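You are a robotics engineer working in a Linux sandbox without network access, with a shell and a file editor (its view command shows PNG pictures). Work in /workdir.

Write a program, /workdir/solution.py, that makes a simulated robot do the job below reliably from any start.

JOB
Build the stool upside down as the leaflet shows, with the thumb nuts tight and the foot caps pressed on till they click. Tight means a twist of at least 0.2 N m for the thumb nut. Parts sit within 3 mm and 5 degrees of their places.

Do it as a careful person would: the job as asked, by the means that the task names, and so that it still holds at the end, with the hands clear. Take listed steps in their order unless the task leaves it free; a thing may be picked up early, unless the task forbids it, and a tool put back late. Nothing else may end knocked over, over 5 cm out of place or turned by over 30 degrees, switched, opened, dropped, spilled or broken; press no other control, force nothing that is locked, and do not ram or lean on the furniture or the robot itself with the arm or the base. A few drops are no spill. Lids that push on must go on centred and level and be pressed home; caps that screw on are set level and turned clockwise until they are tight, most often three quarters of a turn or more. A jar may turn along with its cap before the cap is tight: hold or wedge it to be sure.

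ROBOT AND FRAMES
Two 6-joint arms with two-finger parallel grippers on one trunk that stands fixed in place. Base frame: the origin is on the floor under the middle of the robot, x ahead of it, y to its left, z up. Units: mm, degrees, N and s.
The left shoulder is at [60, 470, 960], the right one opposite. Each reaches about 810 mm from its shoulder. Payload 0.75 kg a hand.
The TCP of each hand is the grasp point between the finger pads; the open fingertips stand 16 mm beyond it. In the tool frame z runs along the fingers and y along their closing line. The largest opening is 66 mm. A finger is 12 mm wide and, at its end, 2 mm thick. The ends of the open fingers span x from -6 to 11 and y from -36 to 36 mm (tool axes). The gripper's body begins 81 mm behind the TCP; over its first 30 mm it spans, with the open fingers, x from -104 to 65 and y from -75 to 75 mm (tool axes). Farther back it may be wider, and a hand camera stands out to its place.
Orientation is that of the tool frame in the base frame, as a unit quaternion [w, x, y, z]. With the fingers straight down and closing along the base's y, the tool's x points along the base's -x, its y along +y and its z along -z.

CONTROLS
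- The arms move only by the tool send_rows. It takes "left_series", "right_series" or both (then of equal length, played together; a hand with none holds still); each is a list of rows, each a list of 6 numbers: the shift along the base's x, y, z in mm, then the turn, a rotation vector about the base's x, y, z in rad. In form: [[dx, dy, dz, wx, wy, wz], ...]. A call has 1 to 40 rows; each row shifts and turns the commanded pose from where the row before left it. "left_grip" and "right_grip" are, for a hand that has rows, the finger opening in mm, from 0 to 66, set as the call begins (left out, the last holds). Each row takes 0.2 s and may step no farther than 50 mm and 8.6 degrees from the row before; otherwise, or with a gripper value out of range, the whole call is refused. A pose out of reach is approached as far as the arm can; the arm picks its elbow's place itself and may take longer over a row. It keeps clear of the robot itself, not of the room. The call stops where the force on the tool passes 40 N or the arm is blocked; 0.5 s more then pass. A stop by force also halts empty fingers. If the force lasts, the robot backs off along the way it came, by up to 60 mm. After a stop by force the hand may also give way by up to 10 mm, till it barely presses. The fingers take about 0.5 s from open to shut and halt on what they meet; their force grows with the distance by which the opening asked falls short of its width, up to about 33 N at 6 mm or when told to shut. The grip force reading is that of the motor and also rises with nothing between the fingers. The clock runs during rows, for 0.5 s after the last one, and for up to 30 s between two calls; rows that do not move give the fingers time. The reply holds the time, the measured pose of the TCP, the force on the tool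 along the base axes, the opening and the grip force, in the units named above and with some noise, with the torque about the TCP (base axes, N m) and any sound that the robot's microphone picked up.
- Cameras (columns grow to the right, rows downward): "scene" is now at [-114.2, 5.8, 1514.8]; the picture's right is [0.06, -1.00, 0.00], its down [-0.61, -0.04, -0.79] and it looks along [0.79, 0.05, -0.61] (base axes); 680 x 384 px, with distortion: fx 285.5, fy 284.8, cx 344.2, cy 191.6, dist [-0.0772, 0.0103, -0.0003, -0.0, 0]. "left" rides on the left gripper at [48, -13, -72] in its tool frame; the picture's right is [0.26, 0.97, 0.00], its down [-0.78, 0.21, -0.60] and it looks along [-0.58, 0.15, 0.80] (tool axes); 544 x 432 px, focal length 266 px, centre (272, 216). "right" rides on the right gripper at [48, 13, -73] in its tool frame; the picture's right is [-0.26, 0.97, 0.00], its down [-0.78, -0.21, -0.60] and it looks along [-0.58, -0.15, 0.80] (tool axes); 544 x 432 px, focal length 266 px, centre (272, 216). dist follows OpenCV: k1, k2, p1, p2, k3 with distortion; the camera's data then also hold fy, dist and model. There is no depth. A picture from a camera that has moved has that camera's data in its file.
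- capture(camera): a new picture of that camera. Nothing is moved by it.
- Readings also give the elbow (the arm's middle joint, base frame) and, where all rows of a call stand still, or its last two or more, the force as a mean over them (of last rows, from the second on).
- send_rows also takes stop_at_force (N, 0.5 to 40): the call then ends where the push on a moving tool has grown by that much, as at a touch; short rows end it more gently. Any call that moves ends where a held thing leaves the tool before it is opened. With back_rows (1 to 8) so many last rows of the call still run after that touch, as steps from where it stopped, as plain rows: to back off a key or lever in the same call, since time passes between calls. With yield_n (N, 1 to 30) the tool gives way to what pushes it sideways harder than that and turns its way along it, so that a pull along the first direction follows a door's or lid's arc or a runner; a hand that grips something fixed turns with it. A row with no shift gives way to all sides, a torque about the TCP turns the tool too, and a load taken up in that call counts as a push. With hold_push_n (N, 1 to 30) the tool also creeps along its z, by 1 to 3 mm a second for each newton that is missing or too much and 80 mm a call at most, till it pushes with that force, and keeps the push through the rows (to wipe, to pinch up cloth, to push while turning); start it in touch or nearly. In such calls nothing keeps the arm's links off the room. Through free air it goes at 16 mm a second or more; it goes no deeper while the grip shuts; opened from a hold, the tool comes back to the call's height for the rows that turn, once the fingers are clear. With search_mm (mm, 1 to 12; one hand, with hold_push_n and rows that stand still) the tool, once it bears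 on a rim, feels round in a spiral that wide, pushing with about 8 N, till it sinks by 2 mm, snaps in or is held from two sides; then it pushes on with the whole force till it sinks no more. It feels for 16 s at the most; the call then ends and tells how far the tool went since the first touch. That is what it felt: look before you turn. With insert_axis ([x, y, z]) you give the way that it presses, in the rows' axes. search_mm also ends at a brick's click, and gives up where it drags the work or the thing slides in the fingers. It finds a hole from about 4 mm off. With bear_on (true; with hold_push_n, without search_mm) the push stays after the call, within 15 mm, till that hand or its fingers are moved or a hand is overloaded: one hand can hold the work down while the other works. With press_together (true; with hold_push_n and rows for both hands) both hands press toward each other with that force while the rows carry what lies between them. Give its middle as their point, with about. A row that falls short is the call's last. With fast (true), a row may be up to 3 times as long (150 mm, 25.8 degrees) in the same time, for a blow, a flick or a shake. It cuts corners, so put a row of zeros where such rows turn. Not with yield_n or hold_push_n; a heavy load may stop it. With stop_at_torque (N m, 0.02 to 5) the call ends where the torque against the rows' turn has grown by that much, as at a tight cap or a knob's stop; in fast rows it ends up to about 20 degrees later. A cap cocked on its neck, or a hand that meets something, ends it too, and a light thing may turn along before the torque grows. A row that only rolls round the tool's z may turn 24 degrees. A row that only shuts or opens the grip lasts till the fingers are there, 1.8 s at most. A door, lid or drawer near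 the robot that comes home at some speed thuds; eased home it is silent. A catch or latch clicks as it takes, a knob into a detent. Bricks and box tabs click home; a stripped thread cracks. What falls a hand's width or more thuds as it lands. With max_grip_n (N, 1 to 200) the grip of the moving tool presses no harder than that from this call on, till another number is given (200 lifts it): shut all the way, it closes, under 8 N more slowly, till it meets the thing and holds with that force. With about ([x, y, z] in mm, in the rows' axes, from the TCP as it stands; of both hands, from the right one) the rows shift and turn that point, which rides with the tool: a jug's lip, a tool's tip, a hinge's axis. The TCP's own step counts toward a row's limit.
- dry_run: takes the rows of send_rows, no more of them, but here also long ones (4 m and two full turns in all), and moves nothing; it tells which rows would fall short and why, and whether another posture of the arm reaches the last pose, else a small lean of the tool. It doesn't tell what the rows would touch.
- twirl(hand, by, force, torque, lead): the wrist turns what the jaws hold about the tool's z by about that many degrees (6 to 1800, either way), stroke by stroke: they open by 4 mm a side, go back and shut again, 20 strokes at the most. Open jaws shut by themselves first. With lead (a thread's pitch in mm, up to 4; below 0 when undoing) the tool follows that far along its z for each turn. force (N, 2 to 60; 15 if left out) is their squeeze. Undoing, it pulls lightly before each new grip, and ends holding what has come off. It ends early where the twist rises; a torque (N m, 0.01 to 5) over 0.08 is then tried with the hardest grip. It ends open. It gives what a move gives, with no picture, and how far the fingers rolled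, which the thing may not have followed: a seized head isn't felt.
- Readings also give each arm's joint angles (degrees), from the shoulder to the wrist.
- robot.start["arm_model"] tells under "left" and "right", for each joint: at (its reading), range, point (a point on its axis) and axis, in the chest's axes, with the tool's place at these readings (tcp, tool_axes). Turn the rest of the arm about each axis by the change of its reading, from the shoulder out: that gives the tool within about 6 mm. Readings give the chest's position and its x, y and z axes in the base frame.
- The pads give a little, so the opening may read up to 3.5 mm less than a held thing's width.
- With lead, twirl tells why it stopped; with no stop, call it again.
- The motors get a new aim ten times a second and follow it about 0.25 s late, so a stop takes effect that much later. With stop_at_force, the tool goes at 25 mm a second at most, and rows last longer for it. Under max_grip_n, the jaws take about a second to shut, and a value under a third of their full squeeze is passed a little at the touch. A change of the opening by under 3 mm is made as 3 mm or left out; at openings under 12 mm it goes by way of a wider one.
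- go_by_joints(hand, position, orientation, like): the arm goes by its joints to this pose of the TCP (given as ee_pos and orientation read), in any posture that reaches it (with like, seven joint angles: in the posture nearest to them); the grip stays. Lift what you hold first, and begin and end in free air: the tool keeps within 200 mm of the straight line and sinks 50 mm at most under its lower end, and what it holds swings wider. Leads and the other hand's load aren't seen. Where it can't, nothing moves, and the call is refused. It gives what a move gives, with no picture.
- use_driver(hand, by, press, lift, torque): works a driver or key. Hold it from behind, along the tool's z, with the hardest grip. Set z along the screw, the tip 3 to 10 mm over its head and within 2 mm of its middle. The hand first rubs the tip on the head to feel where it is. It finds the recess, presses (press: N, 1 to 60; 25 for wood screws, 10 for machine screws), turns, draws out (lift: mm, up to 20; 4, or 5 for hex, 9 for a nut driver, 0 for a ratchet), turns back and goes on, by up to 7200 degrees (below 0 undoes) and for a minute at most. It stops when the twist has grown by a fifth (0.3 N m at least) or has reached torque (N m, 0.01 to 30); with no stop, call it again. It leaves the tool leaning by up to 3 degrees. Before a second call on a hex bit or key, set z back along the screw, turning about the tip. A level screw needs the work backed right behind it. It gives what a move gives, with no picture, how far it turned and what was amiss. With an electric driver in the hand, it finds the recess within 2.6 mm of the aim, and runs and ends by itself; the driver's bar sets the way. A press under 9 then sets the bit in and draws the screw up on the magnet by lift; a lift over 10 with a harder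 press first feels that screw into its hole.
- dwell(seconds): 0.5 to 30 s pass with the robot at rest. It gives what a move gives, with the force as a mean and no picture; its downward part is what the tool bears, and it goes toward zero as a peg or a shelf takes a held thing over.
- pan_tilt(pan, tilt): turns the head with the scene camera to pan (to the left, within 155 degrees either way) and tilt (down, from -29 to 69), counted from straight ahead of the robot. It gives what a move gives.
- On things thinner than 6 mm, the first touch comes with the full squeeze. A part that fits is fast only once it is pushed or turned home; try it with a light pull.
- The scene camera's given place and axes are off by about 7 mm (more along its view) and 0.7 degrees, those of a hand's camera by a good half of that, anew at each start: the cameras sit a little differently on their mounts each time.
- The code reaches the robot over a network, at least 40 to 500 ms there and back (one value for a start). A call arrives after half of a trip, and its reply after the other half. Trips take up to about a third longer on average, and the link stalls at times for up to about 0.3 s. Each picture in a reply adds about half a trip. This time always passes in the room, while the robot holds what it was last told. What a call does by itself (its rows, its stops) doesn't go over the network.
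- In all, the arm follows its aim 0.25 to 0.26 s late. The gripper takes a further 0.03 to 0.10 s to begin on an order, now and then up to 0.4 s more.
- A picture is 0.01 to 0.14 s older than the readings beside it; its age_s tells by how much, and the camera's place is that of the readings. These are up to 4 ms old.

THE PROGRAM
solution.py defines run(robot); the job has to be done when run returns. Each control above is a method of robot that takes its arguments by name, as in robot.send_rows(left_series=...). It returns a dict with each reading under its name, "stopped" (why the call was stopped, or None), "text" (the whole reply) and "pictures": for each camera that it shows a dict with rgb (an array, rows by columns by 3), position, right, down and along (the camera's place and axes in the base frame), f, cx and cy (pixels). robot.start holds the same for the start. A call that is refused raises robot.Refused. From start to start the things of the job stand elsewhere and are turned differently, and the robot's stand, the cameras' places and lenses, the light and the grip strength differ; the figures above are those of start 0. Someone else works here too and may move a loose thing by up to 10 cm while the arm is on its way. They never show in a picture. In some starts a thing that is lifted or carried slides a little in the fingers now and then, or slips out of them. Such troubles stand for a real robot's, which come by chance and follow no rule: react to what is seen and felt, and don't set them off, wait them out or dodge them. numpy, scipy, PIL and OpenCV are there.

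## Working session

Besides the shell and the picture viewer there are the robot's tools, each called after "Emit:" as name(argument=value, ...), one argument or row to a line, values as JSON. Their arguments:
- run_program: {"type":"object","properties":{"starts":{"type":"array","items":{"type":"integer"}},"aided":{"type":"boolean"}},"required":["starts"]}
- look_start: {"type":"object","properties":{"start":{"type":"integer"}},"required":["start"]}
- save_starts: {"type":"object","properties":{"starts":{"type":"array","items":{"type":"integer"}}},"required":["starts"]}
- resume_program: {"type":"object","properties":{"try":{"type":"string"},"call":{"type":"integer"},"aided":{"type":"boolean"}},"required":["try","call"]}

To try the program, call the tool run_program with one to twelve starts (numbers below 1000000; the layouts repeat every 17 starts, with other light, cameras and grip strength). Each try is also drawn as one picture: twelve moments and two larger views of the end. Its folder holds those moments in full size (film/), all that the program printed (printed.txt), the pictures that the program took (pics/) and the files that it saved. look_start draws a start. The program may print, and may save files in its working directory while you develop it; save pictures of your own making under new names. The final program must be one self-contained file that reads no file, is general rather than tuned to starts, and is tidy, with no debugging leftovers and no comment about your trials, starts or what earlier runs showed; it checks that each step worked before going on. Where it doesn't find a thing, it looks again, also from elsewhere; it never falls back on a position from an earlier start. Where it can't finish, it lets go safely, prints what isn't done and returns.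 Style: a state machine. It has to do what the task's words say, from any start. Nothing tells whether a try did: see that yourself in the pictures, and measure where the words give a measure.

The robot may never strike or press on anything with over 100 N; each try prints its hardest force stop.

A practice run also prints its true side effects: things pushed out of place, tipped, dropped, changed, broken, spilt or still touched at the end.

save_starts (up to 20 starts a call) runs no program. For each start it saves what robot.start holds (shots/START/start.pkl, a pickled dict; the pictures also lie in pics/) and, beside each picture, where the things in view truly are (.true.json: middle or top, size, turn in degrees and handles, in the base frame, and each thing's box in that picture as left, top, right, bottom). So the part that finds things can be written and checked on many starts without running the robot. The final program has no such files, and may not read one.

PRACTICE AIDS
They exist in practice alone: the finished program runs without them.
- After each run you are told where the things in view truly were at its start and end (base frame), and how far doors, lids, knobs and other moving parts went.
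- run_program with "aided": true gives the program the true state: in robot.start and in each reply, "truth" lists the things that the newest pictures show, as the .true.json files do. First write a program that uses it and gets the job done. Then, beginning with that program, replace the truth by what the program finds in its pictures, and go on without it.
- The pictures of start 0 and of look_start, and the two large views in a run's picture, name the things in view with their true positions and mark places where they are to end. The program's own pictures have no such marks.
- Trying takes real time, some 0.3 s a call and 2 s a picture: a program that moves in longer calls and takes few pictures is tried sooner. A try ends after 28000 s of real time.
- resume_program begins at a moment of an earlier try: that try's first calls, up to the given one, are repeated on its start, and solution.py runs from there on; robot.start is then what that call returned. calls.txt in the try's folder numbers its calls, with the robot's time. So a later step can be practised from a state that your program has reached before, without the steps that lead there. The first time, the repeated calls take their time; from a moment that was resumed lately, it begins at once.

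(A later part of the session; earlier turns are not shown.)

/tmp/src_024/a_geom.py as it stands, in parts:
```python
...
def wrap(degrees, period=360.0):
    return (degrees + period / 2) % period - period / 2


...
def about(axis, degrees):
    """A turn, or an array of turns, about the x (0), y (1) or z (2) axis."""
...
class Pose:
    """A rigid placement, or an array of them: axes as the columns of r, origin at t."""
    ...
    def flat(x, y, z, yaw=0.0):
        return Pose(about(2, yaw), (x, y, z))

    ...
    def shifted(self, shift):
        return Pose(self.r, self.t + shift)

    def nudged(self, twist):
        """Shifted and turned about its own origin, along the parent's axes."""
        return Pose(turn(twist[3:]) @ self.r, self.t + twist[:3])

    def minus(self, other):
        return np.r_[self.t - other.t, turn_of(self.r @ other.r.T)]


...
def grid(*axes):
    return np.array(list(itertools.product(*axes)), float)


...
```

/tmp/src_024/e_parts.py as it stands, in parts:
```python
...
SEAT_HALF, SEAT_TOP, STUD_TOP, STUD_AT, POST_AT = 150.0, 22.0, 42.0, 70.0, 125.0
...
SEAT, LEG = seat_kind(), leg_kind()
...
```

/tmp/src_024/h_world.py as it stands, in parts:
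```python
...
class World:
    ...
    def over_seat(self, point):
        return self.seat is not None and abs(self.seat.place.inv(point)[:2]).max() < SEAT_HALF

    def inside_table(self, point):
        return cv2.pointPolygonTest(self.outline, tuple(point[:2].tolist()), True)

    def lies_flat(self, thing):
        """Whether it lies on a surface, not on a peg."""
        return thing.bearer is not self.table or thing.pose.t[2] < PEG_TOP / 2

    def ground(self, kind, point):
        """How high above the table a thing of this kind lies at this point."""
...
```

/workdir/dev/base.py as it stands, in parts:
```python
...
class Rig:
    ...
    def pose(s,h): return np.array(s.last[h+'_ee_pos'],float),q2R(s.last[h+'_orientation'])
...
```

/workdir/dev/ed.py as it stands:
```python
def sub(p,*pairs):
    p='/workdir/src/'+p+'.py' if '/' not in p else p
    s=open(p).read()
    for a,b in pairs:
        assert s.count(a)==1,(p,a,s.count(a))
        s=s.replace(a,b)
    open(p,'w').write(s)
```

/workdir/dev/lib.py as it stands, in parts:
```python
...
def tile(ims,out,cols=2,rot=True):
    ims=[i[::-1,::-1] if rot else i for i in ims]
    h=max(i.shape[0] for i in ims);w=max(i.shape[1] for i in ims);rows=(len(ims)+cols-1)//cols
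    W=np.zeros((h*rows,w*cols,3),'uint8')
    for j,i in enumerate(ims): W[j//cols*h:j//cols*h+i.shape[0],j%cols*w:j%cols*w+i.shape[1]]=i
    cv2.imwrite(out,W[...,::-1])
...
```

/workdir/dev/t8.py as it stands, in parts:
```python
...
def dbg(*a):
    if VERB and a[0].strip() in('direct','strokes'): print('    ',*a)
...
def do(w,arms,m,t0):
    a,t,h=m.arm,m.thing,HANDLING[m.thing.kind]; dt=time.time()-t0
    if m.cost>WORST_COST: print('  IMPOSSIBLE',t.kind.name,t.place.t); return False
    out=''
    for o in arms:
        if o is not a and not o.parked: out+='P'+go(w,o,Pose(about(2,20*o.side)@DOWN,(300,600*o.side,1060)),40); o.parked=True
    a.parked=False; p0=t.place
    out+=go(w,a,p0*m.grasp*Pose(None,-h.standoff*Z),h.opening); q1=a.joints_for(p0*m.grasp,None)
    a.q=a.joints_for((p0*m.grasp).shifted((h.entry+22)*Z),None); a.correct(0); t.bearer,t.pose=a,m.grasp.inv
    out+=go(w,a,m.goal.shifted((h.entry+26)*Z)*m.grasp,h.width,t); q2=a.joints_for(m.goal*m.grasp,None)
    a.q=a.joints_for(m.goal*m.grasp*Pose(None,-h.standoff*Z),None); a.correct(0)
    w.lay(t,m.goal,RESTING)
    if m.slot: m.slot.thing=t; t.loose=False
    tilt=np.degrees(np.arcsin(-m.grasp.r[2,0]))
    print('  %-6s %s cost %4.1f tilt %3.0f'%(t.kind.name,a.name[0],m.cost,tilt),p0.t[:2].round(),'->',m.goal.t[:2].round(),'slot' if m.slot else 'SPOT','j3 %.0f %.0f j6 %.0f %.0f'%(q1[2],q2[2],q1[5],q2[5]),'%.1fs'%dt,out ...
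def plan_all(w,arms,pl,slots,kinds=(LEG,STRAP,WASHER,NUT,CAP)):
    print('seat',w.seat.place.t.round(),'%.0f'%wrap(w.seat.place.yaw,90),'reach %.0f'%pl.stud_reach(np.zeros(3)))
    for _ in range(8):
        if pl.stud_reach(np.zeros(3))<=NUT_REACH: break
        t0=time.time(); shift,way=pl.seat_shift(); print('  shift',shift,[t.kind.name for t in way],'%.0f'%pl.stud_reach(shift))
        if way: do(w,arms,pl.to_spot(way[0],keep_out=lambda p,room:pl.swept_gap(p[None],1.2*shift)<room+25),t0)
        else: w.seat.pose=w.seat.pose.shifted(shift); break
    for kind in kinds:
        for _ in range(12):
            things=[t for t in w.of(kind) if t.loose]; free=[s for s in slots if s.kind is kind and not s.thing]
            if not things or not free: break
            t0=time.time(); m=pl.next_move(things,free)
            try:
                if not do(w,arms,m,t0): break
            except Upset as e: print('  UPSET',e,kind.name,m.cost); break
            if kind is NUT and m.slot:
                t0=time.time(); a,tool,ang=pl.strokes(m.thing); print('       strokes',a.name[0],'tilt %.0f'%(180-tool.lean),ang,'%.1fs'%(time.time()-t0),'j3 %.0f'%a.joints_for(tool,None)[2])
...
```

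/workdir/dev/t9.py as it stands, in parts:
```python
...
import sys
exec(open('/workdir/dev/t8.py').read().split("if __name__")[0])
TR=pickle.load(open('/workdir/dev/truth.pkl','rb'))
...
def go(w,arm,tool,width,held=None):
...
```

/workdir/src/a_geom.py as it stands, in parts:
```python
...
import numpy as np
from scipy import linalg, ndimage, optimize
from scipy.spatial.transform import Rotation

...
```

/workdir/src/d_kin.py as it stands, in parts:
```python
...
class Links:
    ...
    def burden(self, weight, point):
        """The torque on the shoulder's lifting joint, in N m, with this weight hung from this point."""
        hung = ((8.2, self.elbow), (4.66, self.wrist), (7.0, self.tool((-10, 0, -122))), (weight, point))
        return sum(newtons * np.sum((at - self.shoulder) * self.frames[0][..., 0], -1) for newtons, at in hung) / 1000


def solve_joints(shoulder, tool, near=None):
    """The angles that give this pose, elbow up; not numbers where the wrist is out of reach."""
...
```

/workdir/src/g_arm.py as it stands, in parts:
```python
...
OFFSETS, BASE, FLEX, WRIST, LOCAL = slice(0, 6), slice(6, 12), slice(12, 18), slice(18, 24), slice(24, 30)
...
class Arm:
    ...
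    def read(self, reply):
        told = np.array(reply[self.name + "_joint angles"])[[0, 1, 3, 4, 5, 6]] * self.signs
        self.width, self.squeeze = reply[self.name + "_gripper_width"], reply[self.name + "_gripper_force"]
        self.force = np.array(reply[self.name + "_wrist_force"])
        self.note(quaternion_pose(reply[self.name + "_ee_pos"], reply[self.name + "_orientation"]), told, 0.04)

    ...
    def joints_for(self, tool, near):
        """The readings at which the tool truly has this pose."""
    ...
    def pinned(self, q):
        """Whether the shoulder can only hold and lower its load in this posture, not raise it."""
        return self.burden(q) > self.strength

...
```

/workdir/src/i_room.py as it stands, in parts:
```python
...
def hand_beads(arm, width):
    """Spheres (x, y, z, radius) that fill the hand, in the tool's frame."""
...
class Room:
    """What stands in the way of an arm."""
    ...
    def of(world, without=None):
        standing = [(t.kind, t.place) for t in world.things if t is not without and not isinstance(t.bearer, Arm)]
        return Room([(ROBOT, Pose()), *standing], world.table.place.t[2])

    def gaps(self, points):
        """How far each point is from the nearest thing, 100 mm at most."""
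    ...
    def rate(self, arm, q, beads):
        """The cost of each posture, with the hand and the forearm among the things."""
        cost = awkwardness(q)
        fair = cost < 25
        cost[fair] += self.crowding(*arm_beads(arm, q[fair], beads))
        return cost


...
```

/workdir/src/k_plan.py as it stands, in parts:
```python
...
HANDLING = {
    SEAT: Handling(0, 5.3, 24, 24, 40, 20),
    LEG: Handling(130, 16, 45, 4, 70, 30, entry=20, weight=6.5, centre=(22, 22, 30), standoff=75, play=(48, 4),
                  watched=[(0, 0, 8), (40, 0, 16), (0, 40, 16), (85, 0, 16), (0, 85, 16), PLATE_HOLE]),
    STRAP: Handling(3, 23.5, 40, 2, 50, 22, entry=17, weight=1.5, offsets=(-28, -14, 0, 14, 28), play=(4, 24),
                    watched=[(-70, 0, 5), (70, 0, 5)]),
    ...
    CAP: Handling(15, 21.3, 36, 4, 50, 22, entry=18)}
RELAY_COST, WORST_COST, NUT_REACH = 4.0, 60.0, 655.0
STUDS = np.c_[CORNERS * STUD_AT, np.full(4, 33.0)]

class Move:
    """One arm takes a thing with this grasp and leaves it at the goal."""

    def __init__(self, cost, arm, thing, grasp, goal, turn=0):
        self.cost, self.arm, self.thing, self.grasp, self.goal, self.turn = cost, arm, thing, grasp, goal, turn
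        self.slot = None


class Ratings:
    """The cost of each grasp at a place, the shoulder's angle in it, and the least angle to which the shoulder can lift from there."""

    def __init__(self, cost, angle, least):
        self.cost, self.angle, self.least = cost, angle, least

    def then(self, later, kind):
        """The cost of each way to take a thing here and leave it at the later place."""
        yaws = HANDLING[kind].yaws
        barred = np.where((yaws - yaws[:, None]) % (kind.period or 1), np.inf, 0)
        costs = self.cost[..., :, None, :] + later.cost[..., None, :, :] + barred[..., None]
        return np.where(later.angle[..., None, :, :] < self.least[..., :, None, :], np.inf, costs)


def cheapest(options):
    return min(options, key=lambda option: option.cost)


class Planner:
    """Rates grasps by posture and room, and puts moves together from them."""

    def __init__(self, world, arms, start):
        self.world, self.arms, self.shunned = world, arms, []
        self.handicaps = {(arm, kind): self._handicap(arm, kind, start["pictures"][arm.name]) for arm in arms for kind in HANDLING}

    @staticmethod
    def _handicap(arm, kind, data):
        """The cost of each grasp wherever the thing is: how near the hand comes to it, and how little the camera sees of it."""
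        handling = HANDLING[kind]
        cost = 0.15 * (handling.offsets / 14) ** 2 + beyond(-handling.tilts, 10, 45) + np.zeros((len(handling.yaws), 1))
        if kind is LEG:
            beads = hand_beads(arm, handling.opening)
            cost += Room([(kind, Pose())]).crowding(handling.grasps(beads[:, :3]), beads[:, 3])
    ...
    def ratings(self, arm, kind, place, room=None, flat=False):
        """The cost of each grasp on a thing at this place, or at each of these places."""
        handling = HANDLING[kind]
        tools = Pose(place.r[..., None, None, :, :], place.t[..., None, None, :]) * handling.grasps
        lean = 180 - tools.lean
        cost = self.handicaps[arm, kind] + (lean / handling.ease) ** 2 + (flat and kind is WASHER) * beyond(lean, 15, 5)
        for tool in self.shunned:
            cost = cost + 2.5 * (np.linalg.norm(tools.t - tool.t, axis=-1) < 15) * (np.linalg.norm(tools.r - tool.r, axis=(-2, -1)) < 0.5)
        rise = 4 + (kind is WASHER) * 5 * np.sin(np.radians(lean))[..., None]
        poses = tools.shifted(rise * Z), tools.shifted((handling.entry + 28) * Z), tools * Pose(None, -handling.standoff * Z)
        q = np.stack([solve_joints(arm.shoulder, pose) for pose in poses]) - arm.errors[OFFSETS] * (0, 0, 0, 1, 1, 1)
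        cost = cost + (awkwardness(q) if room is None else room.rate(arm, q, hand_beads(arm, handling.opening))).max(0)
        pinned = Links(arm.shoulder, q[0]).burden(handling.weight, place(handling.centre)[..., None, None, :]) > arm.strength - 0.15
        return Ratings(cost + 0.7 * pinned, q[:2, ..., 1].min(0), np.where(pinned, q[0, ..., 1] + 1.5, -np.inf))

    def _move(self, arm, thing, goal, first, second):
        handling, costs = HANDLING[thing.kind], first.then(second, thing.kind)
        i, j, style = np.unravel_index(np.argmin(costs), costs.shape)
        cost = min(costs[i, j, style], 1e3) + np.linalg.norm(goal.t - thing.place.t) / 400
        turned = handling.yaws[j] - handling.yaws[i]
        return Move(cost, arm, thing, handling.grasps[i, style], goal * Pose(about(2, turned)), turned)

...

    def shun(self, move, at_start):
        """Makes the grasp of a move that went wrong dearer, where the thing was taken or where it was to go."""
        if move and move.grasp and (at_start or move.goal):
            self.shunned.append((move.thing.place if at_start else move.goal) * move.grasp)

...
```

View /tmp/m.png

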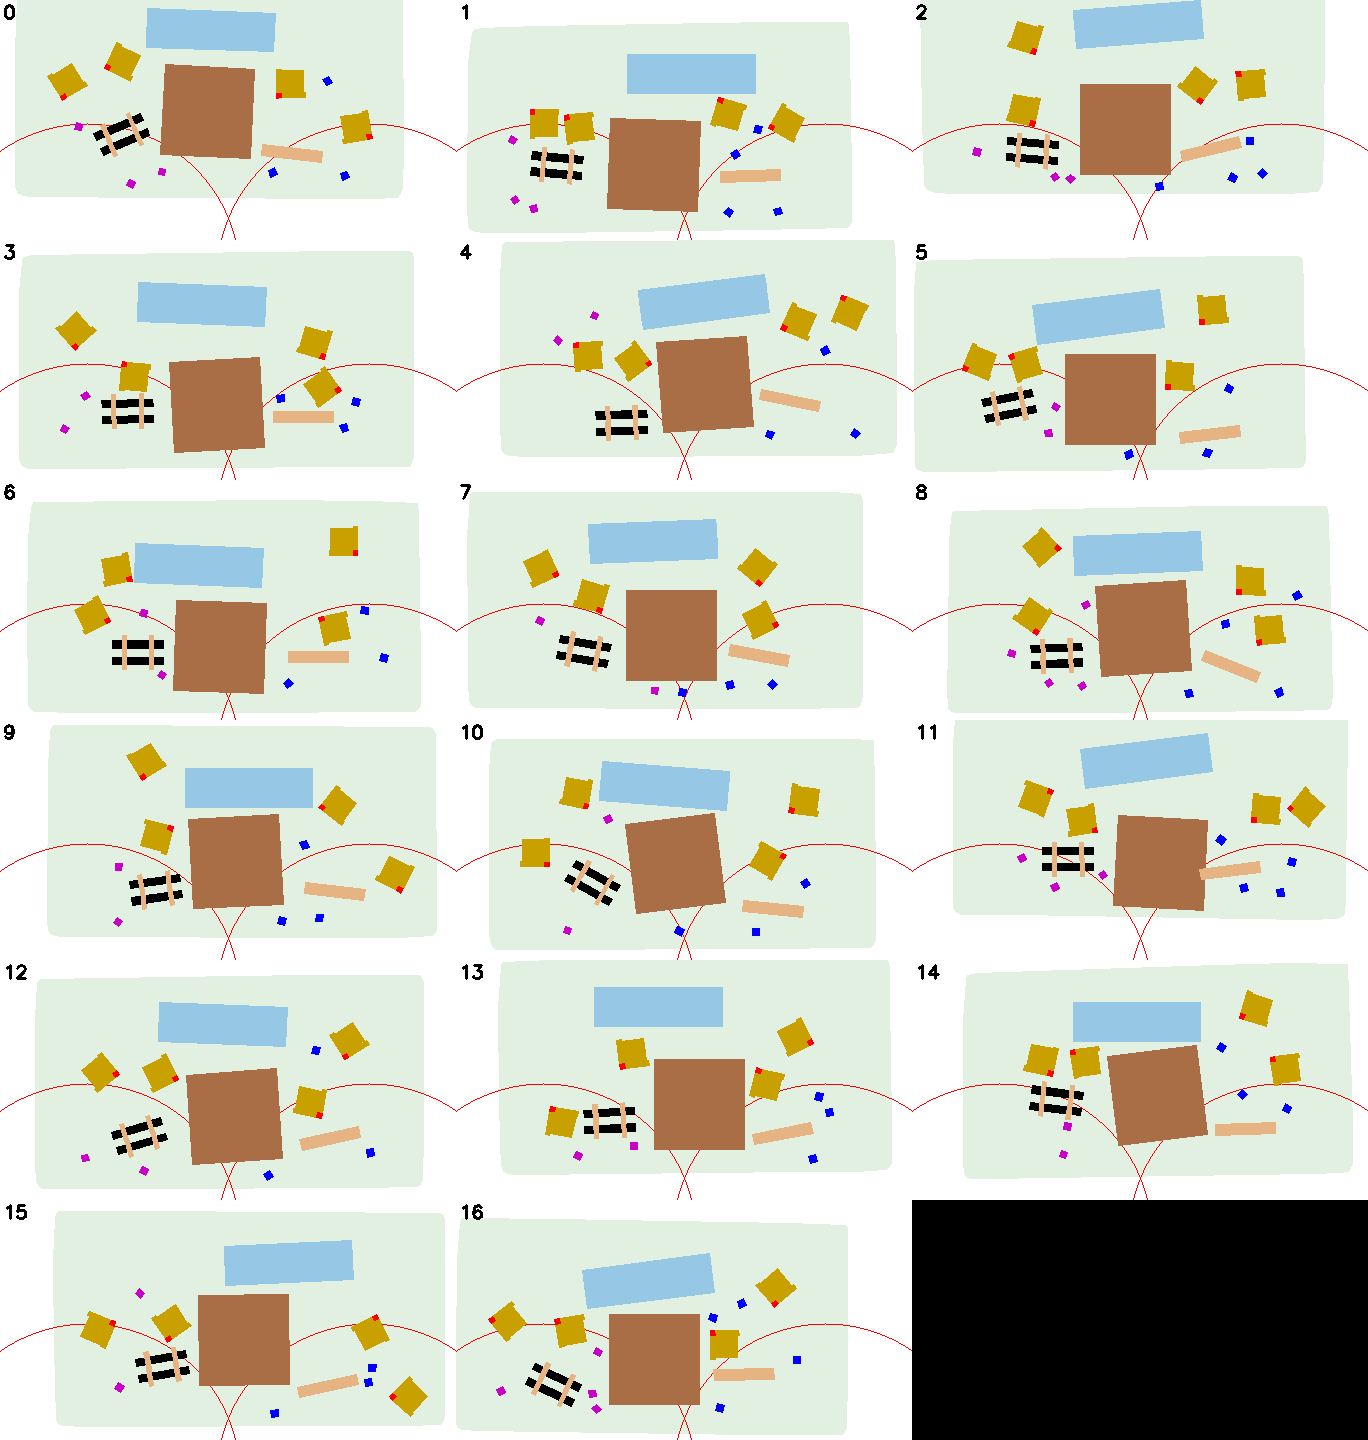

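```bash
cd /workdir; cat dev/ed.py; cp -r src /tmp/src_ctx6; cat > /tmp/e1.py <<'EOF'
exec(open('/workdir/dev/ed.py').read())
sub('a_geom',("from scipy import linalg, ndimage, optimize\n","from scipy import linalg, ndimage, optimize, spatial\n"))
s=open('/workdir/src/k_plan.py').read()
a=s.index('class Move:'); b=s.index('class Planner:')
s=s[:a]+'''class Move:
    """One arm takes a thing with this grasp and leaves it at the goal, through the air or sliding it over the table."""

    def __init__(self, cost, arm, thing, grasp, goal, turn=0):
        self.cost, self.arm, self.thing, self.grasp, self.goal, self.turn = cost, arm, thing, grasp, goal, turn
        self.slot, self.slides = None, False


class Ratings:
    """The cost of each grasp at a place, the shoulder's angle in it, and the least angle to which the shoulder can lift from there."""

    def __init__(self, cost, angle, least):
        self.cost, self.angle, self.least = cost, angle, least

    def then(self, later, kind, slides=False):
        """The cost of each way to take a thing here and leave it at the later place."""
        yaws = HANDLING[kind].yaws
        barred = np.where((yaws - yaws[:, None]) % (kind.period or 1), np.inf, 0)
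        least, lifted = self.least[..., :, None, :], ~np.asarray(slides)[..., None, None, None]
        costs = self.cost[..., :, None, :] + later.cost[..., None, :, :] + barred[..., None] + PINNED_COST * (lifted & (least > -np.inf))
        return np.where(lifted & (later.angle[..., None, :, :] < least), np.inf, costs)


def cheapest(options):
    return min(options, key=lambda option: option.cost)


def least_cost(ratings):
    """The cost of the best grasp of either arm."""
    return np.min([rating.cost.min((-2, -1)) for rating in ratings.values()], 0)


def footprint(kind, margin):
    """Points that cover the ground under a thing, and a margin round it."""
    low, high = kind.corners.min(0) - margin, kind.corners.max(0) + margin
    return grid(*(np.linspace(low[k], high[k], int((high - low)[k] / 10) + 2) for k in (0, 1)), [4])


def after_sliding(spots, costs):
    """The cost at each spot if the leg is first slid on from there, over free spots, to a better one."""
    pairs = spatial.cKDTree(np.c_[spots(LEG.middle)[:, :2], 55 * spots.r[:, :2, 0]]).query_pairs(43, output_type="ndarray")
    costs = costs + RELAY_COST + 2
    for _, (here, there) in itertools.product(range(12), (pairs.T, pairs.T[::-1])):
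        np.minimum.at(costs, here, costs[there] + 1.2)
    return costs


'''+s[b:]
a=s.index('    def _move(self'); b=s.index('    def shun(')
s=s[:a]+'''    def _move(self, arm, thing, goal, first, second, slides=False):
        handling, costs = HANDLING[thing.kind], first.then(second, thing.kind, slides)
        i, j, style = np.unravel_index(np.argmin(costs), costs.shape)
        cost = min(costs[i, j, style], 1e3) + np.linalg.norm(goal.t - thing.place.t) / 400
        turned = handling.yaws[j] - handling.yaws[i]
        move = Move(cost, arm, thing, handling.grasps[i, style], goal * Pose(about(2, turned)), turned)
        move.slides = slides
        return move

    def _both(self, thing, place, flat=False):
        room = Room.of(self.world, thing)
        return {arm: self.ratings(arm, thing.kind, place, room, flat) for arm in self.arms}

    def _takes(self, thing, skew=0):
        return self._both(thing, thing.place * Pose(about(2, skew)), self.world.lies_flat(thing))

    def next_move(self, things, slots):
        """Shares the things out among the slots and returns the move to make first: into a slot, or to a spot on the way."""
        seat, takes = self.world.seat.place, [self._takes(thing) for thing in things]
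        goals = [seat * slot.pose for slot in slots]
        leaves = [[self._both(thing, goal) for goal in goals] for thing in things]
        direct, apart = {}, np.zeros((len(things), len(slots)))
        for (i, thing), (j, goal) in itertools.product(enumerate(things), enumerate(goals)):
            direct[i, j] = cheapest(self._move(arm, thing, goal, takes[i][arm], leaves[i][j][arm]) for arm in self.arms)
            direct[i, j].slot = slots[j]
            apart[i, j] = min(least_cost(takes[i]) + least_cost(leaves[i][j]), 40) + RELAY_COST
        ways = np.linalg.norm([[goal.t - thing.place.t for goal in goals] for thing in things], axis=2)
        costs = np.minimum(np.reshape([move.cost for move in direct.values()], apart.shape), apart + ways / 100)
        moves = []
        for i, j in sorted(zip(*optimize.linear_sum_assignment(costs)), key=lambda pair: costs[pair] - goals[pair[1]].t[0] / 100):
            dbg("  direct", things[i].kind.name, things[i].place.t, "->", goals[j].t, direct[i, j].arm.name, "%.1f" % direct[i, j].cost, "apart %.1f" % apart[i, j])  #DBG
            moves.append(direct[i, j])
            if direct[i, j].cost > apart[i, j] + 2:
                moves.append(self.to_spot(things[i], leaves[i][j]))
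            if cheapest(moves).cost < WORST_COST / 2:
                break
        return cheapest(moves)

    def _spots(self, thing, keep_out=None):
        """Free places on the table and the seat, with the thing turned in several ways."""
        world, kind, room = self.world, thing.kind, Room.of(self.world, thing)
        points = grid(range(250, 790, 30), range(-660, 661, 30), [world.table.place.t[2]])
        points = np.array([p for p in points if not world.over_seat(p) and world.inside_table(p) > 25 + kind.radius]).reshape(-1, 3)
        if keep_out is not None:
            points = points[[not keep_out(p, kind.radius + 10) for p in points]]
        elif kind is not LEG:
            marks = [mark for mark in range(-120, 121, 20) if abs(mark) + kind.radius < SEAT_HALF]
            points = np.vstack([points, world.seat.place(grid(marks, marks, [SEAT_TOP]))])
        yaws = world.seat.place.yaw + np.arange(0, kind.period or 1, 30)
        spots = Pose(np.tile(about(2, yaws), (len(points), 1, 1)), np.repeat(points, len(yaws), 0)) * Pose(None, -kind.middle * (1, 1, 0))
        return spots[room.gaps(spots(footprint(kind, 11))).min(1) > 3.5]

    def _slideways(self, leg, spots):
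        """Whether the leg can be slid straight to each of these spots without touching anything."""
        room, place, points = Room.of(self.world, leg), leg.place, footprint(LEG, 0)
        room.floor, turns = -np.inf, wrap(spots.yaw - place.yaw)
        free = (np.linalg.norm(spots.t - place.t, axis=1) < 230) & (abs(turns) < 50) & (leg.bearer is self.world.table)
        want = min(room.gaps(place(points)).min() - 1, 11)
        for share in np.linspace(0.1, 0.9, 9):
            way = Pose(about(2, place.yaw + share * turns[free]), place.t + share * (spots.t[free] - place.t))
            free[free] = room.gaps(way(points)).min(1, initial=100) > want
        return free

    def to_spot(self, thing, leaves=None, keep_out=None):
        """The move to the free spot from which the thing is best taken on."""
        kind, spots = thing.kind, self._spots(thing, keep_out)
        skew = min((0, -16, 16), key=lambda angle: least_cost(self._takes(thing, angle)) + abs(angle)) if kind is LEG else 0
        takes, slides = self._takes(thing, skew), self._slideways(thing, spots) if kind is LEG else np.zeros(len(spots.t), bool)

        def onward(there):
            if leaves is None:
                return least_cost(there)
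            return np.min([there[arm].then(leaves[arm], kind).min((-3, -2, -1)) for arm in self.arms], 0)

        there = {arm: self.ratings(arm, kind, spots, None, True) for arm in self.arms}
        roundabout = least_cost(there) + (least_cost(leaves) if leaves else 0) + 6 * RELAY_COST
        if kind is LEG:
            roundabout = np.minimum(roundabout, after_sliding(spots, onward(there)))
        rough = np.min([takes[arm].then(there[arm], kind, slides).min((-3, -2, -1)) for arm in self.arms], 0)
        rough += np.minimum(onward(there), roundabout) + np.linalg.norm(spots.t - thing.place.t, axis=1) / 400 + 1e3 * (~slides & bool(skew))
        best = Move(np.inf, None, thing, None, None)
        for k in np.argsort(rough)[:40]:
            if rough[k] + RELAY_COST + 0.5 > best.cost:
                break
            there = self._both(thing, spots[k], True)
            move = cheapest(self._move(arm, thing, spots[k], takes[arm], there[arm], slides[k]) for arm in self.arms)
            move.cost += min(onward(there), roundabout[k] + 2) + RELAY_COST
            move.grasp, move.goal = Pose(about(2, skew)) * move.grasp, move.goal * Pose(about(2, -skew))
            best = cheapest([best, move])
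        return best

    def put_away(self, arm):
        """The move that leaves what the arm holds on a free spot, if possible right below."""
        world, thing, room = self.world, arm.held, Room.of(self.world)
        spots, (x, y, _) = self._spots(thing), thing.place.t
        below = Pose.flat(x, y, world.table.place.t[2] + world.ground(thing.kind, thing.place.t), thing.place.yaw)
        if room.gaps(below(footprint(thing.kind, 0))).min() > 3.5 and world.inside_table(below(thing.kind.middle)) > thing.kind.radius:
            spots = Pose(np.vstack([spots.r, [below.r]]), np.vstack([spots.t, below.t]))
        q = solve_joints(arm.shoulder, spots.shifted(7 * Z) * thing.pose.inv)
        costs = room.rate(arm, q, hand_beads(arm, HANDLING[thing.kind].opening))
        costs += np.minimum(self.ratings(arm, thing.kind, spots, None, True).cost.min((-2, -1)), 20) / 2
        costs += np.linalg.norm(spots.t - below.t, axis=1) ** 0.5 + abs(wrap(spots.yaw - below.yaw)) / 30
        costs += 100 * (arm.pinned(arm.q) & (q[:, 1] < arm.q[1] + arm.errors[OFFSETS][1] - 1))
        return Move(costs.min(), arm, thing, thing.pose.inv, spots[np.argmin(costs)])

'''+s[b:]
s=s.replace("RELAY_COST, WORST_COST, NUT_REACH = 4.0, 60.0, 655.0","RELAY_COST, PINNED_COST, WORST_COST, NUT_REACH = 4.0, 2.0, 90.0, 655.0")
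s=s.replace("return Ratings(cost + 0.7 * pinned,","return Ratings(cost + 0.5 * pinned,")
open('/workdir/src/k_plan.py','w').write(s)
EOF
python3 /tmp/e1.py
python3 - <<'EOF'
s=open('/workdir/dev/t8.py').read()
s=s.replace("""    out+=go(w,a,m.goal.shifted((h.entry+26)*Z)*m.grasp,h.width,t); q2=a.joints_for(m.goal*m.grasp,None)
""","""    q2=a.joints_for(m.goal*m.grasp,None)
    if m.slides:
        A,B=p0*m.grasp,m.goal*m.grasp; Q=np.array([a.joints_for(A.nudged(B.minus(A)*u),q1) for u in np.linspace(0,1,12)]); a.load,a.load_at=6.5,t.pose(h.centre)
        out+='[SLIDE %.0f mm %.0f deg B %.1f %.1f q5 %.0f q4 %.0f..%.0f]'%(np.linalg.norm(p0.t-m.goal.t),wrap(m.goal.yaw-p0.yaw),a.burden(q1),a.burden(q2),Q[:,4].min(),Q[:,3].min(),Q[:,3].max()); a.load=0
    else: out+=go(w,a,m.goal.shifted((h.entry+26)*Z)*m.grasp,h.width,t)
""").replace("'j3 %.0f %.0f j6 %.0f %.0f'%(q1[2],q2[2],q1[5],q2[5])","'j3 %.0f %.0f'%(q1[2],q2[2])")
open('/workdir/dev/t8.py','w').write(s)
EOF
(python3 dev/t9.py -l 0 1 2 3 4 5 6 7 8 > /tmp/o1.txt 2>&1 &  python3 dev/t9.py -l 9 10 11 12 13 14 15 16 > /tmp/o2.txt 2>&1; wait); cat /tmp/o1.txt /tmp/o2.txt | sed 's/P\[[^]]*\]//; s/  */ /g' | cut -c1-170
```

```text
def sub(p,*pairs):
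    p='/workdir/src/'+p+'.py' if '/' not in p else p
    s=open(p).read()
    for a,b in pairs:
        assert s.count(a)==1,(p,a,s.count(a))
        s=s.replace(a,b)
    open(p,'w').write(s)
0 seat [608. 68. 740.] -3 reach 770
 shift [-150. 30. 0.] ['cap'] 643
 cap l cost 4.3 tilt -0 [407. 220.] -> [430. 330.] SPOT j3 102 110 0.3s [11 gap 35][12 gap 40]
 shift [-150. 30. 0.] [] 643
 leg r cost 1.8 tilt 5 [ 524. -471.] -> [327. -20.] slot j3 91 67 0.1s [9 gap 29][18 gap 24 B 9.8 11.4 miss 0 q3 61 q5 67..83]
 leg l cost 6.9 tilt -20 [656. 548.] -> [589. 216.] slot j3 63 46 0.1s [13 gap 30][27 gap 26 B 12.5 12.4 miss 0 q3 38 q5 66..106]
 UPSET out of reach leg 22.856406666864032
1 seat [430. 100. 740.] -2 reach 622
 leg l cost 5.7 tilt 5 [606. 505.] -> [559. 221.] slot j3 63 55 0.1s [8 gap 28][27 gap -0 B 11.8 12.0 miss 0 q3 25 q5 80..110]
 leg r cost 5.1 tilt -10 [ 554. -292.] -> [301. -21.] slot j3 76 62 0.1s [13 gap 29][19 gap 26 B 11.2 11.5 miss 0 q3 56 q5 72..92]
 leg l cost 6.4 tilt -30 [588. 391.] -> [309. 229.] slot j3 98 97 0.0s [13 gap 33][15 gap 27 B 9.9 8.4 miss 0 q3 93 q5 38..94]
 leg r cost 33.5 tilt -50 [ 646. -122.] -> [ 621. -111.] SPOT j3 43 65 1.8s [20 gap 43][SLIDE 27 mm 14 deg B 13.5 12.7 q5 41 q4 -54..-50]
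 leg r cost 24.0 tilt -40 [ 621. -111.] -> [ 664. -407.] SPOT j3 55 48 1.8s [3 gap 39][12 gap 27 B 13.1 12.6 miss 0 q3 43 q5 56..89]
 leg r cost 10.9 tilt -40 [ 664. -407.] -> [551. -29.] slot j3 85 48 0.0s [15 gap 26][35 gap 27 B 11.7 13.2 miss 0 q3 42 q5 38..113]
2 seat [550. 50. 740.] 0 reach 718
 shift [-80. -20. 0.] ['nut'] 644
 nut r cost 4.3 tilt -0 [357. -64.] -> [ 400. -180.] SPOT j3 80 97 0.7s [9 gap 38][13 gap 32]
 shift [-80. -20. 0.] [] 644
 leg l cost 5.0 tilt 30 [569. 358.] -> [345. 155.] slot j3 101 115 0.1s [11 gap 34][16 gap 26 B 9.9 7.9 miss 0 q3 98 q5 34..50]
 leg r cost 18.0 tilt -25 [ 643. -199.] -> [ 540. -250.] SPOT j3 50 78 1.7s [15 gap 31][SLIDE 115 mm 38 deg B 13.2 11.2 q5 59 q4 15..27]
 leg r cost 5.4 tilt -35 [ 540. -250.] -> [345. -95.] slot j3 102 103 0.1s [14 gap 27][10 gap 19 B 9.9 9.1 miss 0 q3 99 q5 36..57]
 leg r cost 19.6 tilt 35 [ 733. -329.] -> [ 575. -465.] SPOT j3 48 102 1.7s [17 gap 25][SLIDE 209 mm -35 deg B 13.5 9.6 q5 33 q4 -40..-7]
 leg r cost 7.5 tilt -40 [ 575. -465.] -> [595. -95.] slot j3 91 59 0.0s [10 gap 31][30 gap 25 B 10.0 12.8 miss 0 q3 55 q5 56..113]
 leg l cost 30.1 tilt -55 [809. 354.] -> [705. 405.] SPOT j3 43 54 2.1s [16 gap 51][SLIDE 115 mm -44 deg B 14.7 13.3 q5 24 q4 -60..-19]
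 leg l cost 8.9 tilt -35 [705. 405.] -> [595. 155.] slot j3 57 46 0.0s [14 gap 30][32 gap 26 B 13.3 12.8 miss 0 q3 39 q5 60..121]
3 seat [430. 37. 740.] 3 reach 625
 leg r cost 0.8 tilt -0 [ 481. -367.] -> [312. -94.] slot j3 94 87 0.1s [12 gap 25][13 gap 22 B 9.3 9.8 miss 0 q3 82 q5 71..77]
 leg l cost 4.4 tilt -15 [624. 509.] -> [548. 168.] slot j3 67 56 0.1s [13 gap 28][25 gap 25 B 12.1 12.0 miss 0 q3 49 q5 72..100]
 leg l cost 6.6 tilt 25 [565. 345.] -> [299. 155.] slot j3 96 84 0.0s [8 gap 23][15 gap 27 B 9.9 9.4 miss 0 q3 80 q5 43..98]
 leg r cost 9.0 tilt 5 [ 592. -316.] -> [ 508. -325.] SPOT j3 59 89 2.2s [12 gap 29][SLIDE 84 mm 48 deg B 12.2 10.1 q5 61 q4 -3..2]
 leg r cost 4.8 tilt -25 [ 508. -325.] -> [561. -81.] slot j3 90 48 0.0s [8 gap 26][11 gap 24 B 9.9 12.9 miss 0 q3 41 q5 70..73]
4 seat [499. -70. 740.] 4 reach 686
 shift [-60. 0. 0.] [] 643
 leg r cost 11.4 tilt -25 [ 687. -334.] -> [ 532. -307.] SPOT j3 47 95 1.5s [14 gap 31][SLIDE 158 mm -3 deg B 13.1 9.8 q5 49 q4 -27..-18]
 leg r cost 1.1 tilt -15 [ 532. -307.] -> [ 323. -203.] slot j3 88 117 0.1s [3 gap 28][23 gap 25 B 10.1 7.1 miss 0 q3 85 q5 60..85]
 leg l cost 9.7 tilt -35 [629. 360.] -> [555. 63.] slot j3 90 53 0.1s [14 gap 36][25 gap -5 B 11.3 12.9 miss 0 q3 47 q5 37..72]
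 leg l cost 7.1 tilt -20 [568. 118.] -> [483. 227.] SPOT j3 57 92 1.6s [16 gap 26][SLIDE 139 mm -32 deg B 12.5 10.0 q5 55 q4 -22..-8]
 leg l cost 1.1 tilt -15 [483. 227.] -> [306. 46.] slot j3 94 93 0.0s [13 gap 27][29 gap 27 B 9.7 9.8 miss 0 q3 78 q5 58..91]
 leg r cost 18.1 tilt -50 [ 786. -531.] -> [ 576. -611.] SPOT j3 48 102 1.7s [15 gap 47][SLIDE 225 mm -34 deg B 13.9 9.9 q5 30 q4 -71..-33]
 leg r cost 5.4 tilt -10 [ 576. -611.] -> [ 572. -186.] slot j3 72 52 0.0s [14 gap 23][29 gap 26 B 11.2 12.2 miss 0 q3 44 q5 75..93]
5 seat [450. 100. 740.] 0 reach 637
 leg l cost 4.2 tilt -15 [591. 428.] -> [575. 225.] slot j3 71 54 0.1s [10 gap 27][15 gap 7 B 11.4 12.0 miss 0 q3 40 q5 77..100]
 leg l cost 2.8 tilt -20 [551. 583.] -> [325. 225.] slot j3 94 124 0.1s [13 gap 22][34 gap 26 B 9.9 6.5 miss 0 q3 90 q5 54..87]
 leg r cost 5.5 tilt 10 [490. -93.] -> [ 420. -170.] SPOT j3 55 93 2.0s [16 gap 27][SLIDE 104 mm 3 deg B 12.3 9.8 q5 57 q4 -8..-8]
 leg r cost 0.9 tilt -0 [ 420. -170.] -> [325. -25.] slot j3 86 65 0.0s [5 gap 27][12 gap 26 B 9.9 11.5 miss 0 q3 59 q5 74..86]
 UPSET out of reach leg 24.831915723194115
6 seat [422. 26. 740.] -2 reach 603
 leg l cost 1.3 tilt -15 [512. 402.] -> [301. 155.] slot j3 101 114 0.1s [7 gap 29][25 gap 24 B 9.0 7.6 miss 0 q3 98 q5 56..83]
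 leg r cost 1.7 tilt 5 [ 517. -311.] -> [293. -95.] slot j3 85 89 0.1s [12 gap 29][19 gap 26 B 10.0 9.5 miss 0 q3 81 q5 69..79]
 leg l cost 11.6 tilt -35 [650. 328.] -> [473. 396.] SPOT j3 48 117 1.8s [13 gap 37][SLIDE 189 mm 18 deg B 12.9 8.0 q5 46 q4 -48..-36]
 leg l cost 2.5 tilt -15 [473. 396.] -> [551. 147.] slot j3 86 58 0.0s [9 gap 29][20 gap 27 B 9.6 12.1 miss 0 q3 51 q5 58..88]
 leg r cost 13.7 tilt 35 [ 738. -425.] -> [ 555. -403.] SPOT j3 53 103 2.2s [13 gap 37][SLIDE 184 mm -32 deg B 13.6 9.8 q5 34 q4 -43..-4]
 leg r cost 3.6 tilt -25 [ 555. -403.] -> [ 543. -103.] slot j3 97 53 0.0s [9 gap 26][27 gap 25 B 9.8 12.4 miss 0 q3 46 q5 52..104]
7 seat [461. 42. 740.] 0 reach 646
 leg r cost 0.9 tilt 10 [ 497. -305.] -> [336. -83.] slot j3 95 87 0.1s [11 gap 23][12 gap 22 B 9.6 10.0 miss 0 q3 82 q5 60..72]
 leg l cost 4.7 tilt 30 [546. 282.] -> [336. 167.] slot j3 101 118 0.1s [12 gap 34][13 gap 27 B 9.9 7.5 miss 0 q3 98 q5 35..50]
 leg l cost 8.3 tilt -15 [665. 428.] -> [475. 545.] SPOT j3 52 112 2.2s [12 gap 29][SLIDE 223 mm 7 deg B 12.6 8.1 q5 43 q4 8..9]
 leg l cost 3.6 tilt -15 [475. 545.] -> [586. 167.] slot j3 83 48 0.0s [11 gap 28][24 gap 27 B 9.9 12.6 miss 0 q3 40 q5 68..90]
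 leg r cost 11.5 tilt -45 [ 636. -250.] -> [586. -83.] slot j3 55 44 2.7s [18 gap 35][33 gap 25 B 13.0 13.2 miss 0 q3 38 q5 73..129]
8 seat [485. -12. 740.] 4 reach 637
 leg r cost 0.7 tilt -0 [ 439. -398.] -> [ 369. -145.] slot j3 107 88 0.1s [13 gap 27][15 gap 27 B 8.0 9.7 miss 0 q3 83 q5 66..77]
 leg l cost 1.2 tilt -15 [474. 347.] -> [352. 104.] slot j3 110 97 0.1s [11 gap 29][14 gap 26 B 8.3 9.3 miss 0 q3 93 q5 51..61]
 leg r cost 10.4 tilt 5 [ 606. -329.] -> [ 442. -337.] SPOT j3 55 105 1.9s [13 gap 29][SLIDE 164 mm -25 deg B 12.3 8.4 q5 56 q4 -4..-1]
 leg r cost 6.1 tilt -30 [ 442. -337.] -> [ 618. -128.] slot j3 81 50 0.0s [7 gap 29][21 gap 26 B 9.8 13.0 miss 0 q3 43 q5 54..103]
 leg l cost 27.3 tilt -55 [752. 275.] -> [573. 407.] SPOT j3 46 75 2.1s [15 gap 51][SLIDE 223 mm -38 deg B 14.0 11.3 q5 43 q4 -62..-54]
 leg l cost 11.1 tilt -15 [573. 407.] -> [449. 424.] SPOT j3 64 96 2.0s [14 gap 24][SLIDE 125 mm 30 deg B 11.6 8.9 q5 73 q4 11..15]
 leg l cost 6.6 tilt -35 [449. 424.] -> [601. 121.] slot j3 80 57 0.0s [9 gap 26][24 gap 26 B 9.8 12.8 miss 0 q3 51 q5 46..107]
9 seat [508. -26. 740.] 3 reach 666
 shift [-20. 10. 0.] [] 644
 leg r cost 1.1 tilt -0 [ 414. -573.] -> [ 370. -147.] slot j3 111 89 0.1s [17 gap 26][18 gap 25 B 7.8 9.7 miss 0 q3 84 q5 66..76]
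 UPSET out of reach leg 16.918339798178877
10 seat [501. 29. 740.] 7 reach 679
 shift [-30. -20. 0.] [] 643
 leg r cost 1.1 tilt -15 [ 525. -330.] -> [ 362. -130.] slot j3 93 99 0.1s [14 gap 28][28 gap 25 B 9.7 9.1 miss 0 q3 89 q5 61..86]
 leg l cost 1.4 tilt -15 [498. 458.] -> [332. 118.] slot j3 93 98 0.1s [12 gap 29][18 gap 26 B 9.4 9.1 miss 0 q3 89 q5 60..73]
 leg l cost 10.3 tilt 25 [693. 327.] -> [482. 394.] SPOT j3 50 111 1.6s [16 gap 29][SLIDE 221 mm 47 deg B 13.4 8.3 q5 43 q4 2..30]
 leg l cost 4.1 tilt -20 [482. 394.] -> [580. 148.] slot j3 81 51 0.0s [8 gap 28][20 gap 26 B 9.9 12.6 miss 0 q3 43 q5 63..95]
 leg r cost 14.3 tilt -20 [ 679. -359.] -> [ 498. -424.] SPOT j3 52 103 2.6s [16 gap 30][SLIDE 192 mm -45 deg B 12.9 8.8 q5 53 q4 -23..-8]
 leg r cost 9.1 tilt -35 [ 498. -424.] -> [ 610. -100.] slot j3 72 54 0.0s [13 gap 25][26 gap 22 B 10.8 13.0 miss 0 q3 48 q5 54..113]
11 seat [504. -69. 740.] -3 reach 697
 shift [-40. 40. 0.] ['cap'] 644
 cap l cost 4.2 tilt -0 [463. 124.] -> [430. 210.] SPOT j3 69 95 0.3s [12 gap 35][5 gap 29]
 shift [-40. 40. 0.] [] 644
 leg r cost 8.8 tilt 15 [ 647. -379.] -> [ 526. -433.] SPOT j3 58 99 1.0s [12 gap 29][SLIDE 132 mm 31 deg B 12.5 9.6 q5 48 q4 -4..9]
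 leg r cost 0.9 tilt 5 [ 526. -433.] -> [ 333. -147.] slot j3 90 99 0.1s [3 gap 28][16 gap 26 B 10.0 8.8 miss 0 q3 86 q5 67..69]
 leg l cost 21.5 tilt -40 [613. 151.] -> [572. 522.] SPOT j3 65 57 1.0s [18 gap 39][33 gap 21 B 12.8 11.8 miss 0 q3 49 q5 55..122]
 leg l cost 4.5 tilt 25 [572. 522.] -> [346. 102.] slot j3 98 100 0.1s [9 gap 25][18 gap 23 B 10.0 9.2 miss 0 q3 94 q5 42..59]
 leg r cost 12.3 tilt -25 [ 685. -502.] -> [ 542. -378.] SPOT j3 54 105 1.1s [14 gap 31][SLIDE 189 mm 38 deg B 12.8 9.3 q5 33 q4 -19..-13]
 leg r cost 6.5 tilt -25 [ 542. -378.] -> [ 582. -160.] slot j3 69 48 0.0s [9 gap 30][22 gap 26 B 11.3 12.6 miss 0 q3 40 q5 77..107]
 leg l cost 22.6 tilt 40 [741. 299.] -> [634. 433.] SPOT j3 49 89 1.3s [14 gap 40][SLIDE 171 mm 47 deg B 13.7 10.9 q5 29 q4 -7..45]
 leg l cost 9.1 tilt -35 [634. 433.] -> [595. 89.] slot j3 70 53 0.0s [9 gap 29][30 gap 22 B 11.8 13.0 miss 0 q3 48 q5 61..119]
12 seat [457. -22. 740.] 4 reach 623
 leg r cost 0.5 tilt -0 [ 461. -305.] -> [ 341. -155.] slot j3 94 96 0.1s [10 gap 25][9 gap 26 B 9.4 9.0 miss 0 q3 88 q5 71..75]
 leg l cost 13.7 tilt -20 [586. 175.] -> [479. 334.] SPOT j3 48 105 1.8s [18 gap 29][SLIDE 191 mm 7 deg B 12.6 8.7 q5 50 q4 18..23]
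 leg l cost 1.2 tilt -15 [479. 334.] -> [324. 94.] slot j3 103 100 0.1s [2 gap 29][25 gap 24 B 8.7 9.1 miss 0 q3 95 q5 60..84]
 leg r cost 9.1 tilt -15 [ 659. -392.] -> [ 467. -378.] SPOT j3 54 109 2.1s [13 gap 29][SLIDE 193 mm 31 deg B 12.7 8.5 q5 51 q4 8..17]
 leg r cost 4.2 tilt -25 [ 467. -378.] -> [ 590. -138.] slot j3 83 56 0.0s [12 gap 28][15 gap 27 B 10.0 12.5 miss 0 q3 50 q5 67..103]
 leg l cost 10.0 tilt -15 [599. 373.] -> [478. 367.] SPOT j3 71 99 2.1s [14 gap 28][SLIDE 121 mm 25 deg B 11.4 8.9 q5 61 q4 13..17]
 leg l cost 5.4 tilt -25 [478. 367.] -> [573. 111.] slot j3 89 51 0.0s [12 gap 26][23 gap 25 B 9.4 12.8 miss 0 q3 43 q5 73..102]
13 seat [500. -50. 740.] 0 reach 680
 shift [-50. 0. 0.] [] 644
 leg l cost 1.5 tilt -15 [483. 439.] -> [325. 75.] slot j3 81 95 0.1s [6 gap 29][18 gap 26 B 9.7 9.5 miss 0 q3 78 q5 61..89]
 leg r cost 9.7 tilt -15 [ 610. -248.] -> [ 575. -375.] SPOT j3 56 73 1.7s [16 gap 29][SLIDE 132 mm -46 deg B 12.2 11.0 q5 67 q4 -16..-10]
 leg r cost 3.4 tilt -20 [ 575. -375.] -> [ 325. -175.] slot j3 91 88 0.1s [13 gap 28][21 gap 26 B 10.0 9.3 miss 0 q3 84 q5 52..94]
 leg l cost 10.0 tilt -40 [625. 205.] -> [575. 75.] slot j3 74 43 0.0s [17 gap 37][37 gap 26 B 12.6 13.2 miss 0 q3 36 q5 48..117]
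 leg r cost 9.4 tilt -25 [ 706. -422.] -> [ 535. -415.] SPOT j3 49 98 2.2s [13 gap 31][SLIDE 172 mm 32 deg B 13.2 9.5 q5 51 q4 13..29]
 leg r cost 2.5 tilt -15 [ 535. -415.] -> [ 575. -175.] slot j3 96 56 0.0s [14 gap 26][10 gap 24 B 9.4 12.2 miss 0 q3 49 q5 58..77]
14 seat [528. -59. 740.] 7 reach 695
 shift [-80. -10. 0.] [] 643
 leg l cost 7.5 tilt 20 [602. 299.] -> [554. 488.] SPOT j3 76 89 1.5s [6 gap 30][SLIDE 195 mm -41 deg B 11.6 10.4 q5 47 q4 -21..3]
 leg l cost 2.3 tilt -15 [554. 488.] -> [309. 40.] slot j3 92 81 0.1s [8 gap 28][21 gap 23 B 10.0 10.5 miss 0 q3 76 q5 59..74]
 leg l cost 17.8 tilt -35 [673. 224.] -> [618. 236.] SPOT j3 55 57 1.5s [12 gap 23][SLIDE 56 mm 29 deg B 13.1 12.6 q5 50 q4 26..36]
 leg l cost 7.9 tilt -35 [618. 236.] -> [557. 70.] slot j3 77 54 0.1s [15 gap 28][9 gap 21 B 12.1 12.8 miss 0 q3 48 q5 49..67]
 leg r cost 7.8 tilt 10 [ 649. -443.] -> [ 528. -544.] SPOT j3 52 91 1.5s [12 gap 29][SLIDE 158 mm 29 deg B 12.5 9.9 q5 59 q4 1..9]
 leg r cost 1.0 tilt -0 [ 528. -544.] -> [ 339. -208.] slot j3 84 106 0.0s [9 gap 26][21 gap 27 B 10.0 8.1 miss 0 q3 80 q5 69..75]
 leg r cost 27.9 tilt -60 [ 791. -340.] -> [ 588. -424.] SPOT j3 43 93 1.7s [14 gap 21][SLIDE 220 mm -36 deg B 14.4 10.4 q5 36 q4 -75..-59]
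 leg r cost 8.7 tilt -10 [ 588. -424.] -> [ 587. -178.] slot j3 54 43 1.8s [13 gap 27][22 gap 24 B 12.0 12.7 miss 0 q3 32 q5 85..100]
15 seat [513. -53. 740.] 1 reach 690
 shift [-60. 0. 0.] [] 646
 leg r cost 0.9 tilt -0 [ 324. -549.] -> [ 330. -180.] slot j3 132 102 0.1s [17 gap 27][21 gap 27 B 5.1 8.4 miss 0 q3 98 q5 62..72]
 leg r cost 4.3 tilt -25 [ 589. -492.] -> [ 580. -176.] slot j3 92 68 0.1s [15 gap 26][27 gap 25 B 10.0 11.8 miss 0 q3 63 q5 50..100]
 leg l cost 4.0 tilt -20 [569. 384.] -> [326. 70.] slot j3 94 65 0.0s [12 gap 30][23 gap 20 B 9.9 11.2 miss 0 q3 59 q5 45..97]
 leg l cost 10.3 tilt -40 [517. 199.] -> [576. 74.] slot j3 82 44 2.2s [9 gap 11][34 gap 26 B 11.4 13.2 miss 0 q3 37 q5 69..114]
16 seat [450. 100. 740.] 0 reach 637
 leg l cost 5.4 tilt -15 [581. 639.] -> [575. 225.] slot j3 78 67 0.1s [12 gap 29][24 gap 12 B 11.3 11.6 miss 0 q3 32 q5 64..99]
 leg l cost 3.4 tilt -20 [575. 421.] -> [325. 225.] slot j3 93 99 0.1s [8 gap 19][14 gap 27 B 9.9 8.4 miss 0 q3 89 q5 50..87]
 leg r cost 11.0 tilt -45 [536. -95.] -> [575. -25.] slot j3 69 45 0.0s [15 gap 44][28 gap 24 B 12.2 13.5 miss 0 q3 40 q5 57..123]
 leg r cost 5.9 tilt -15 [ 635. -303.] -> [ 495. -345.] SPOT j3 57 101 2.8s [19 gap 24][SLIDE 145 mm 19 deg B 12.6 9.3 q5 51 q4 8..15]
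 leg r cost 1.4 tilt -0 [ 495. -345.] -> [325. -25.] slot j3 89 65 0.0s [7 gap 25][15 gap 26 B 9.9 11.5 miss 0 q3 59 q5 73..86]
```

```bash
cd /workdir; sed -i "s/except Upset as e: print('  UPSET',e,kind.name,m.cost); break/except Upset as e:\n                import traceback; print('  UPSET',e,kind.name,m.cost,m.slides,m.thing.place.t,m.goal.t,[f.line[:60] for f in traceback.extract_tb(e.__traceback__)][1:2],solve_joints(m.arm.shoulder,m.goal*m.grasp),m.arm.q); break/" dev/t8.py; python3 dev/t9.py -l 0 5 9 | grep UPSET
```

```text
  UPSET out of reach leg 22.856406666864032 True [ 661.31 -170.7   782.  ] [ 526.2  -312.52  740.  ] [''] [ 16.3   16.45 109.77  12.81  24.76 159.04] [  31.16   52.72   37.03  -16.14   64.62 -146.22]
  UPSET out of reach leg 24.831915723194115 True [ 706.31 -206.89  782.  ] [ 645.36 -405.36  740.  ] [''] [ -0.64  31.3   89.5   41.15  29.86 118.43] [  26.55   50.17   46.07  -19.48   47.67 -148.95]
  UPSET out of reach leg 16.918339798178877 True [ 688.11 -313.85  782.  ] [ 587.85 -347.96  740.  ] [''] [  15.53   24.3    96.88  -12.53   30.01 -158.21] [  7.11  49.01  44.1   22.65  66.38 129.72]
```

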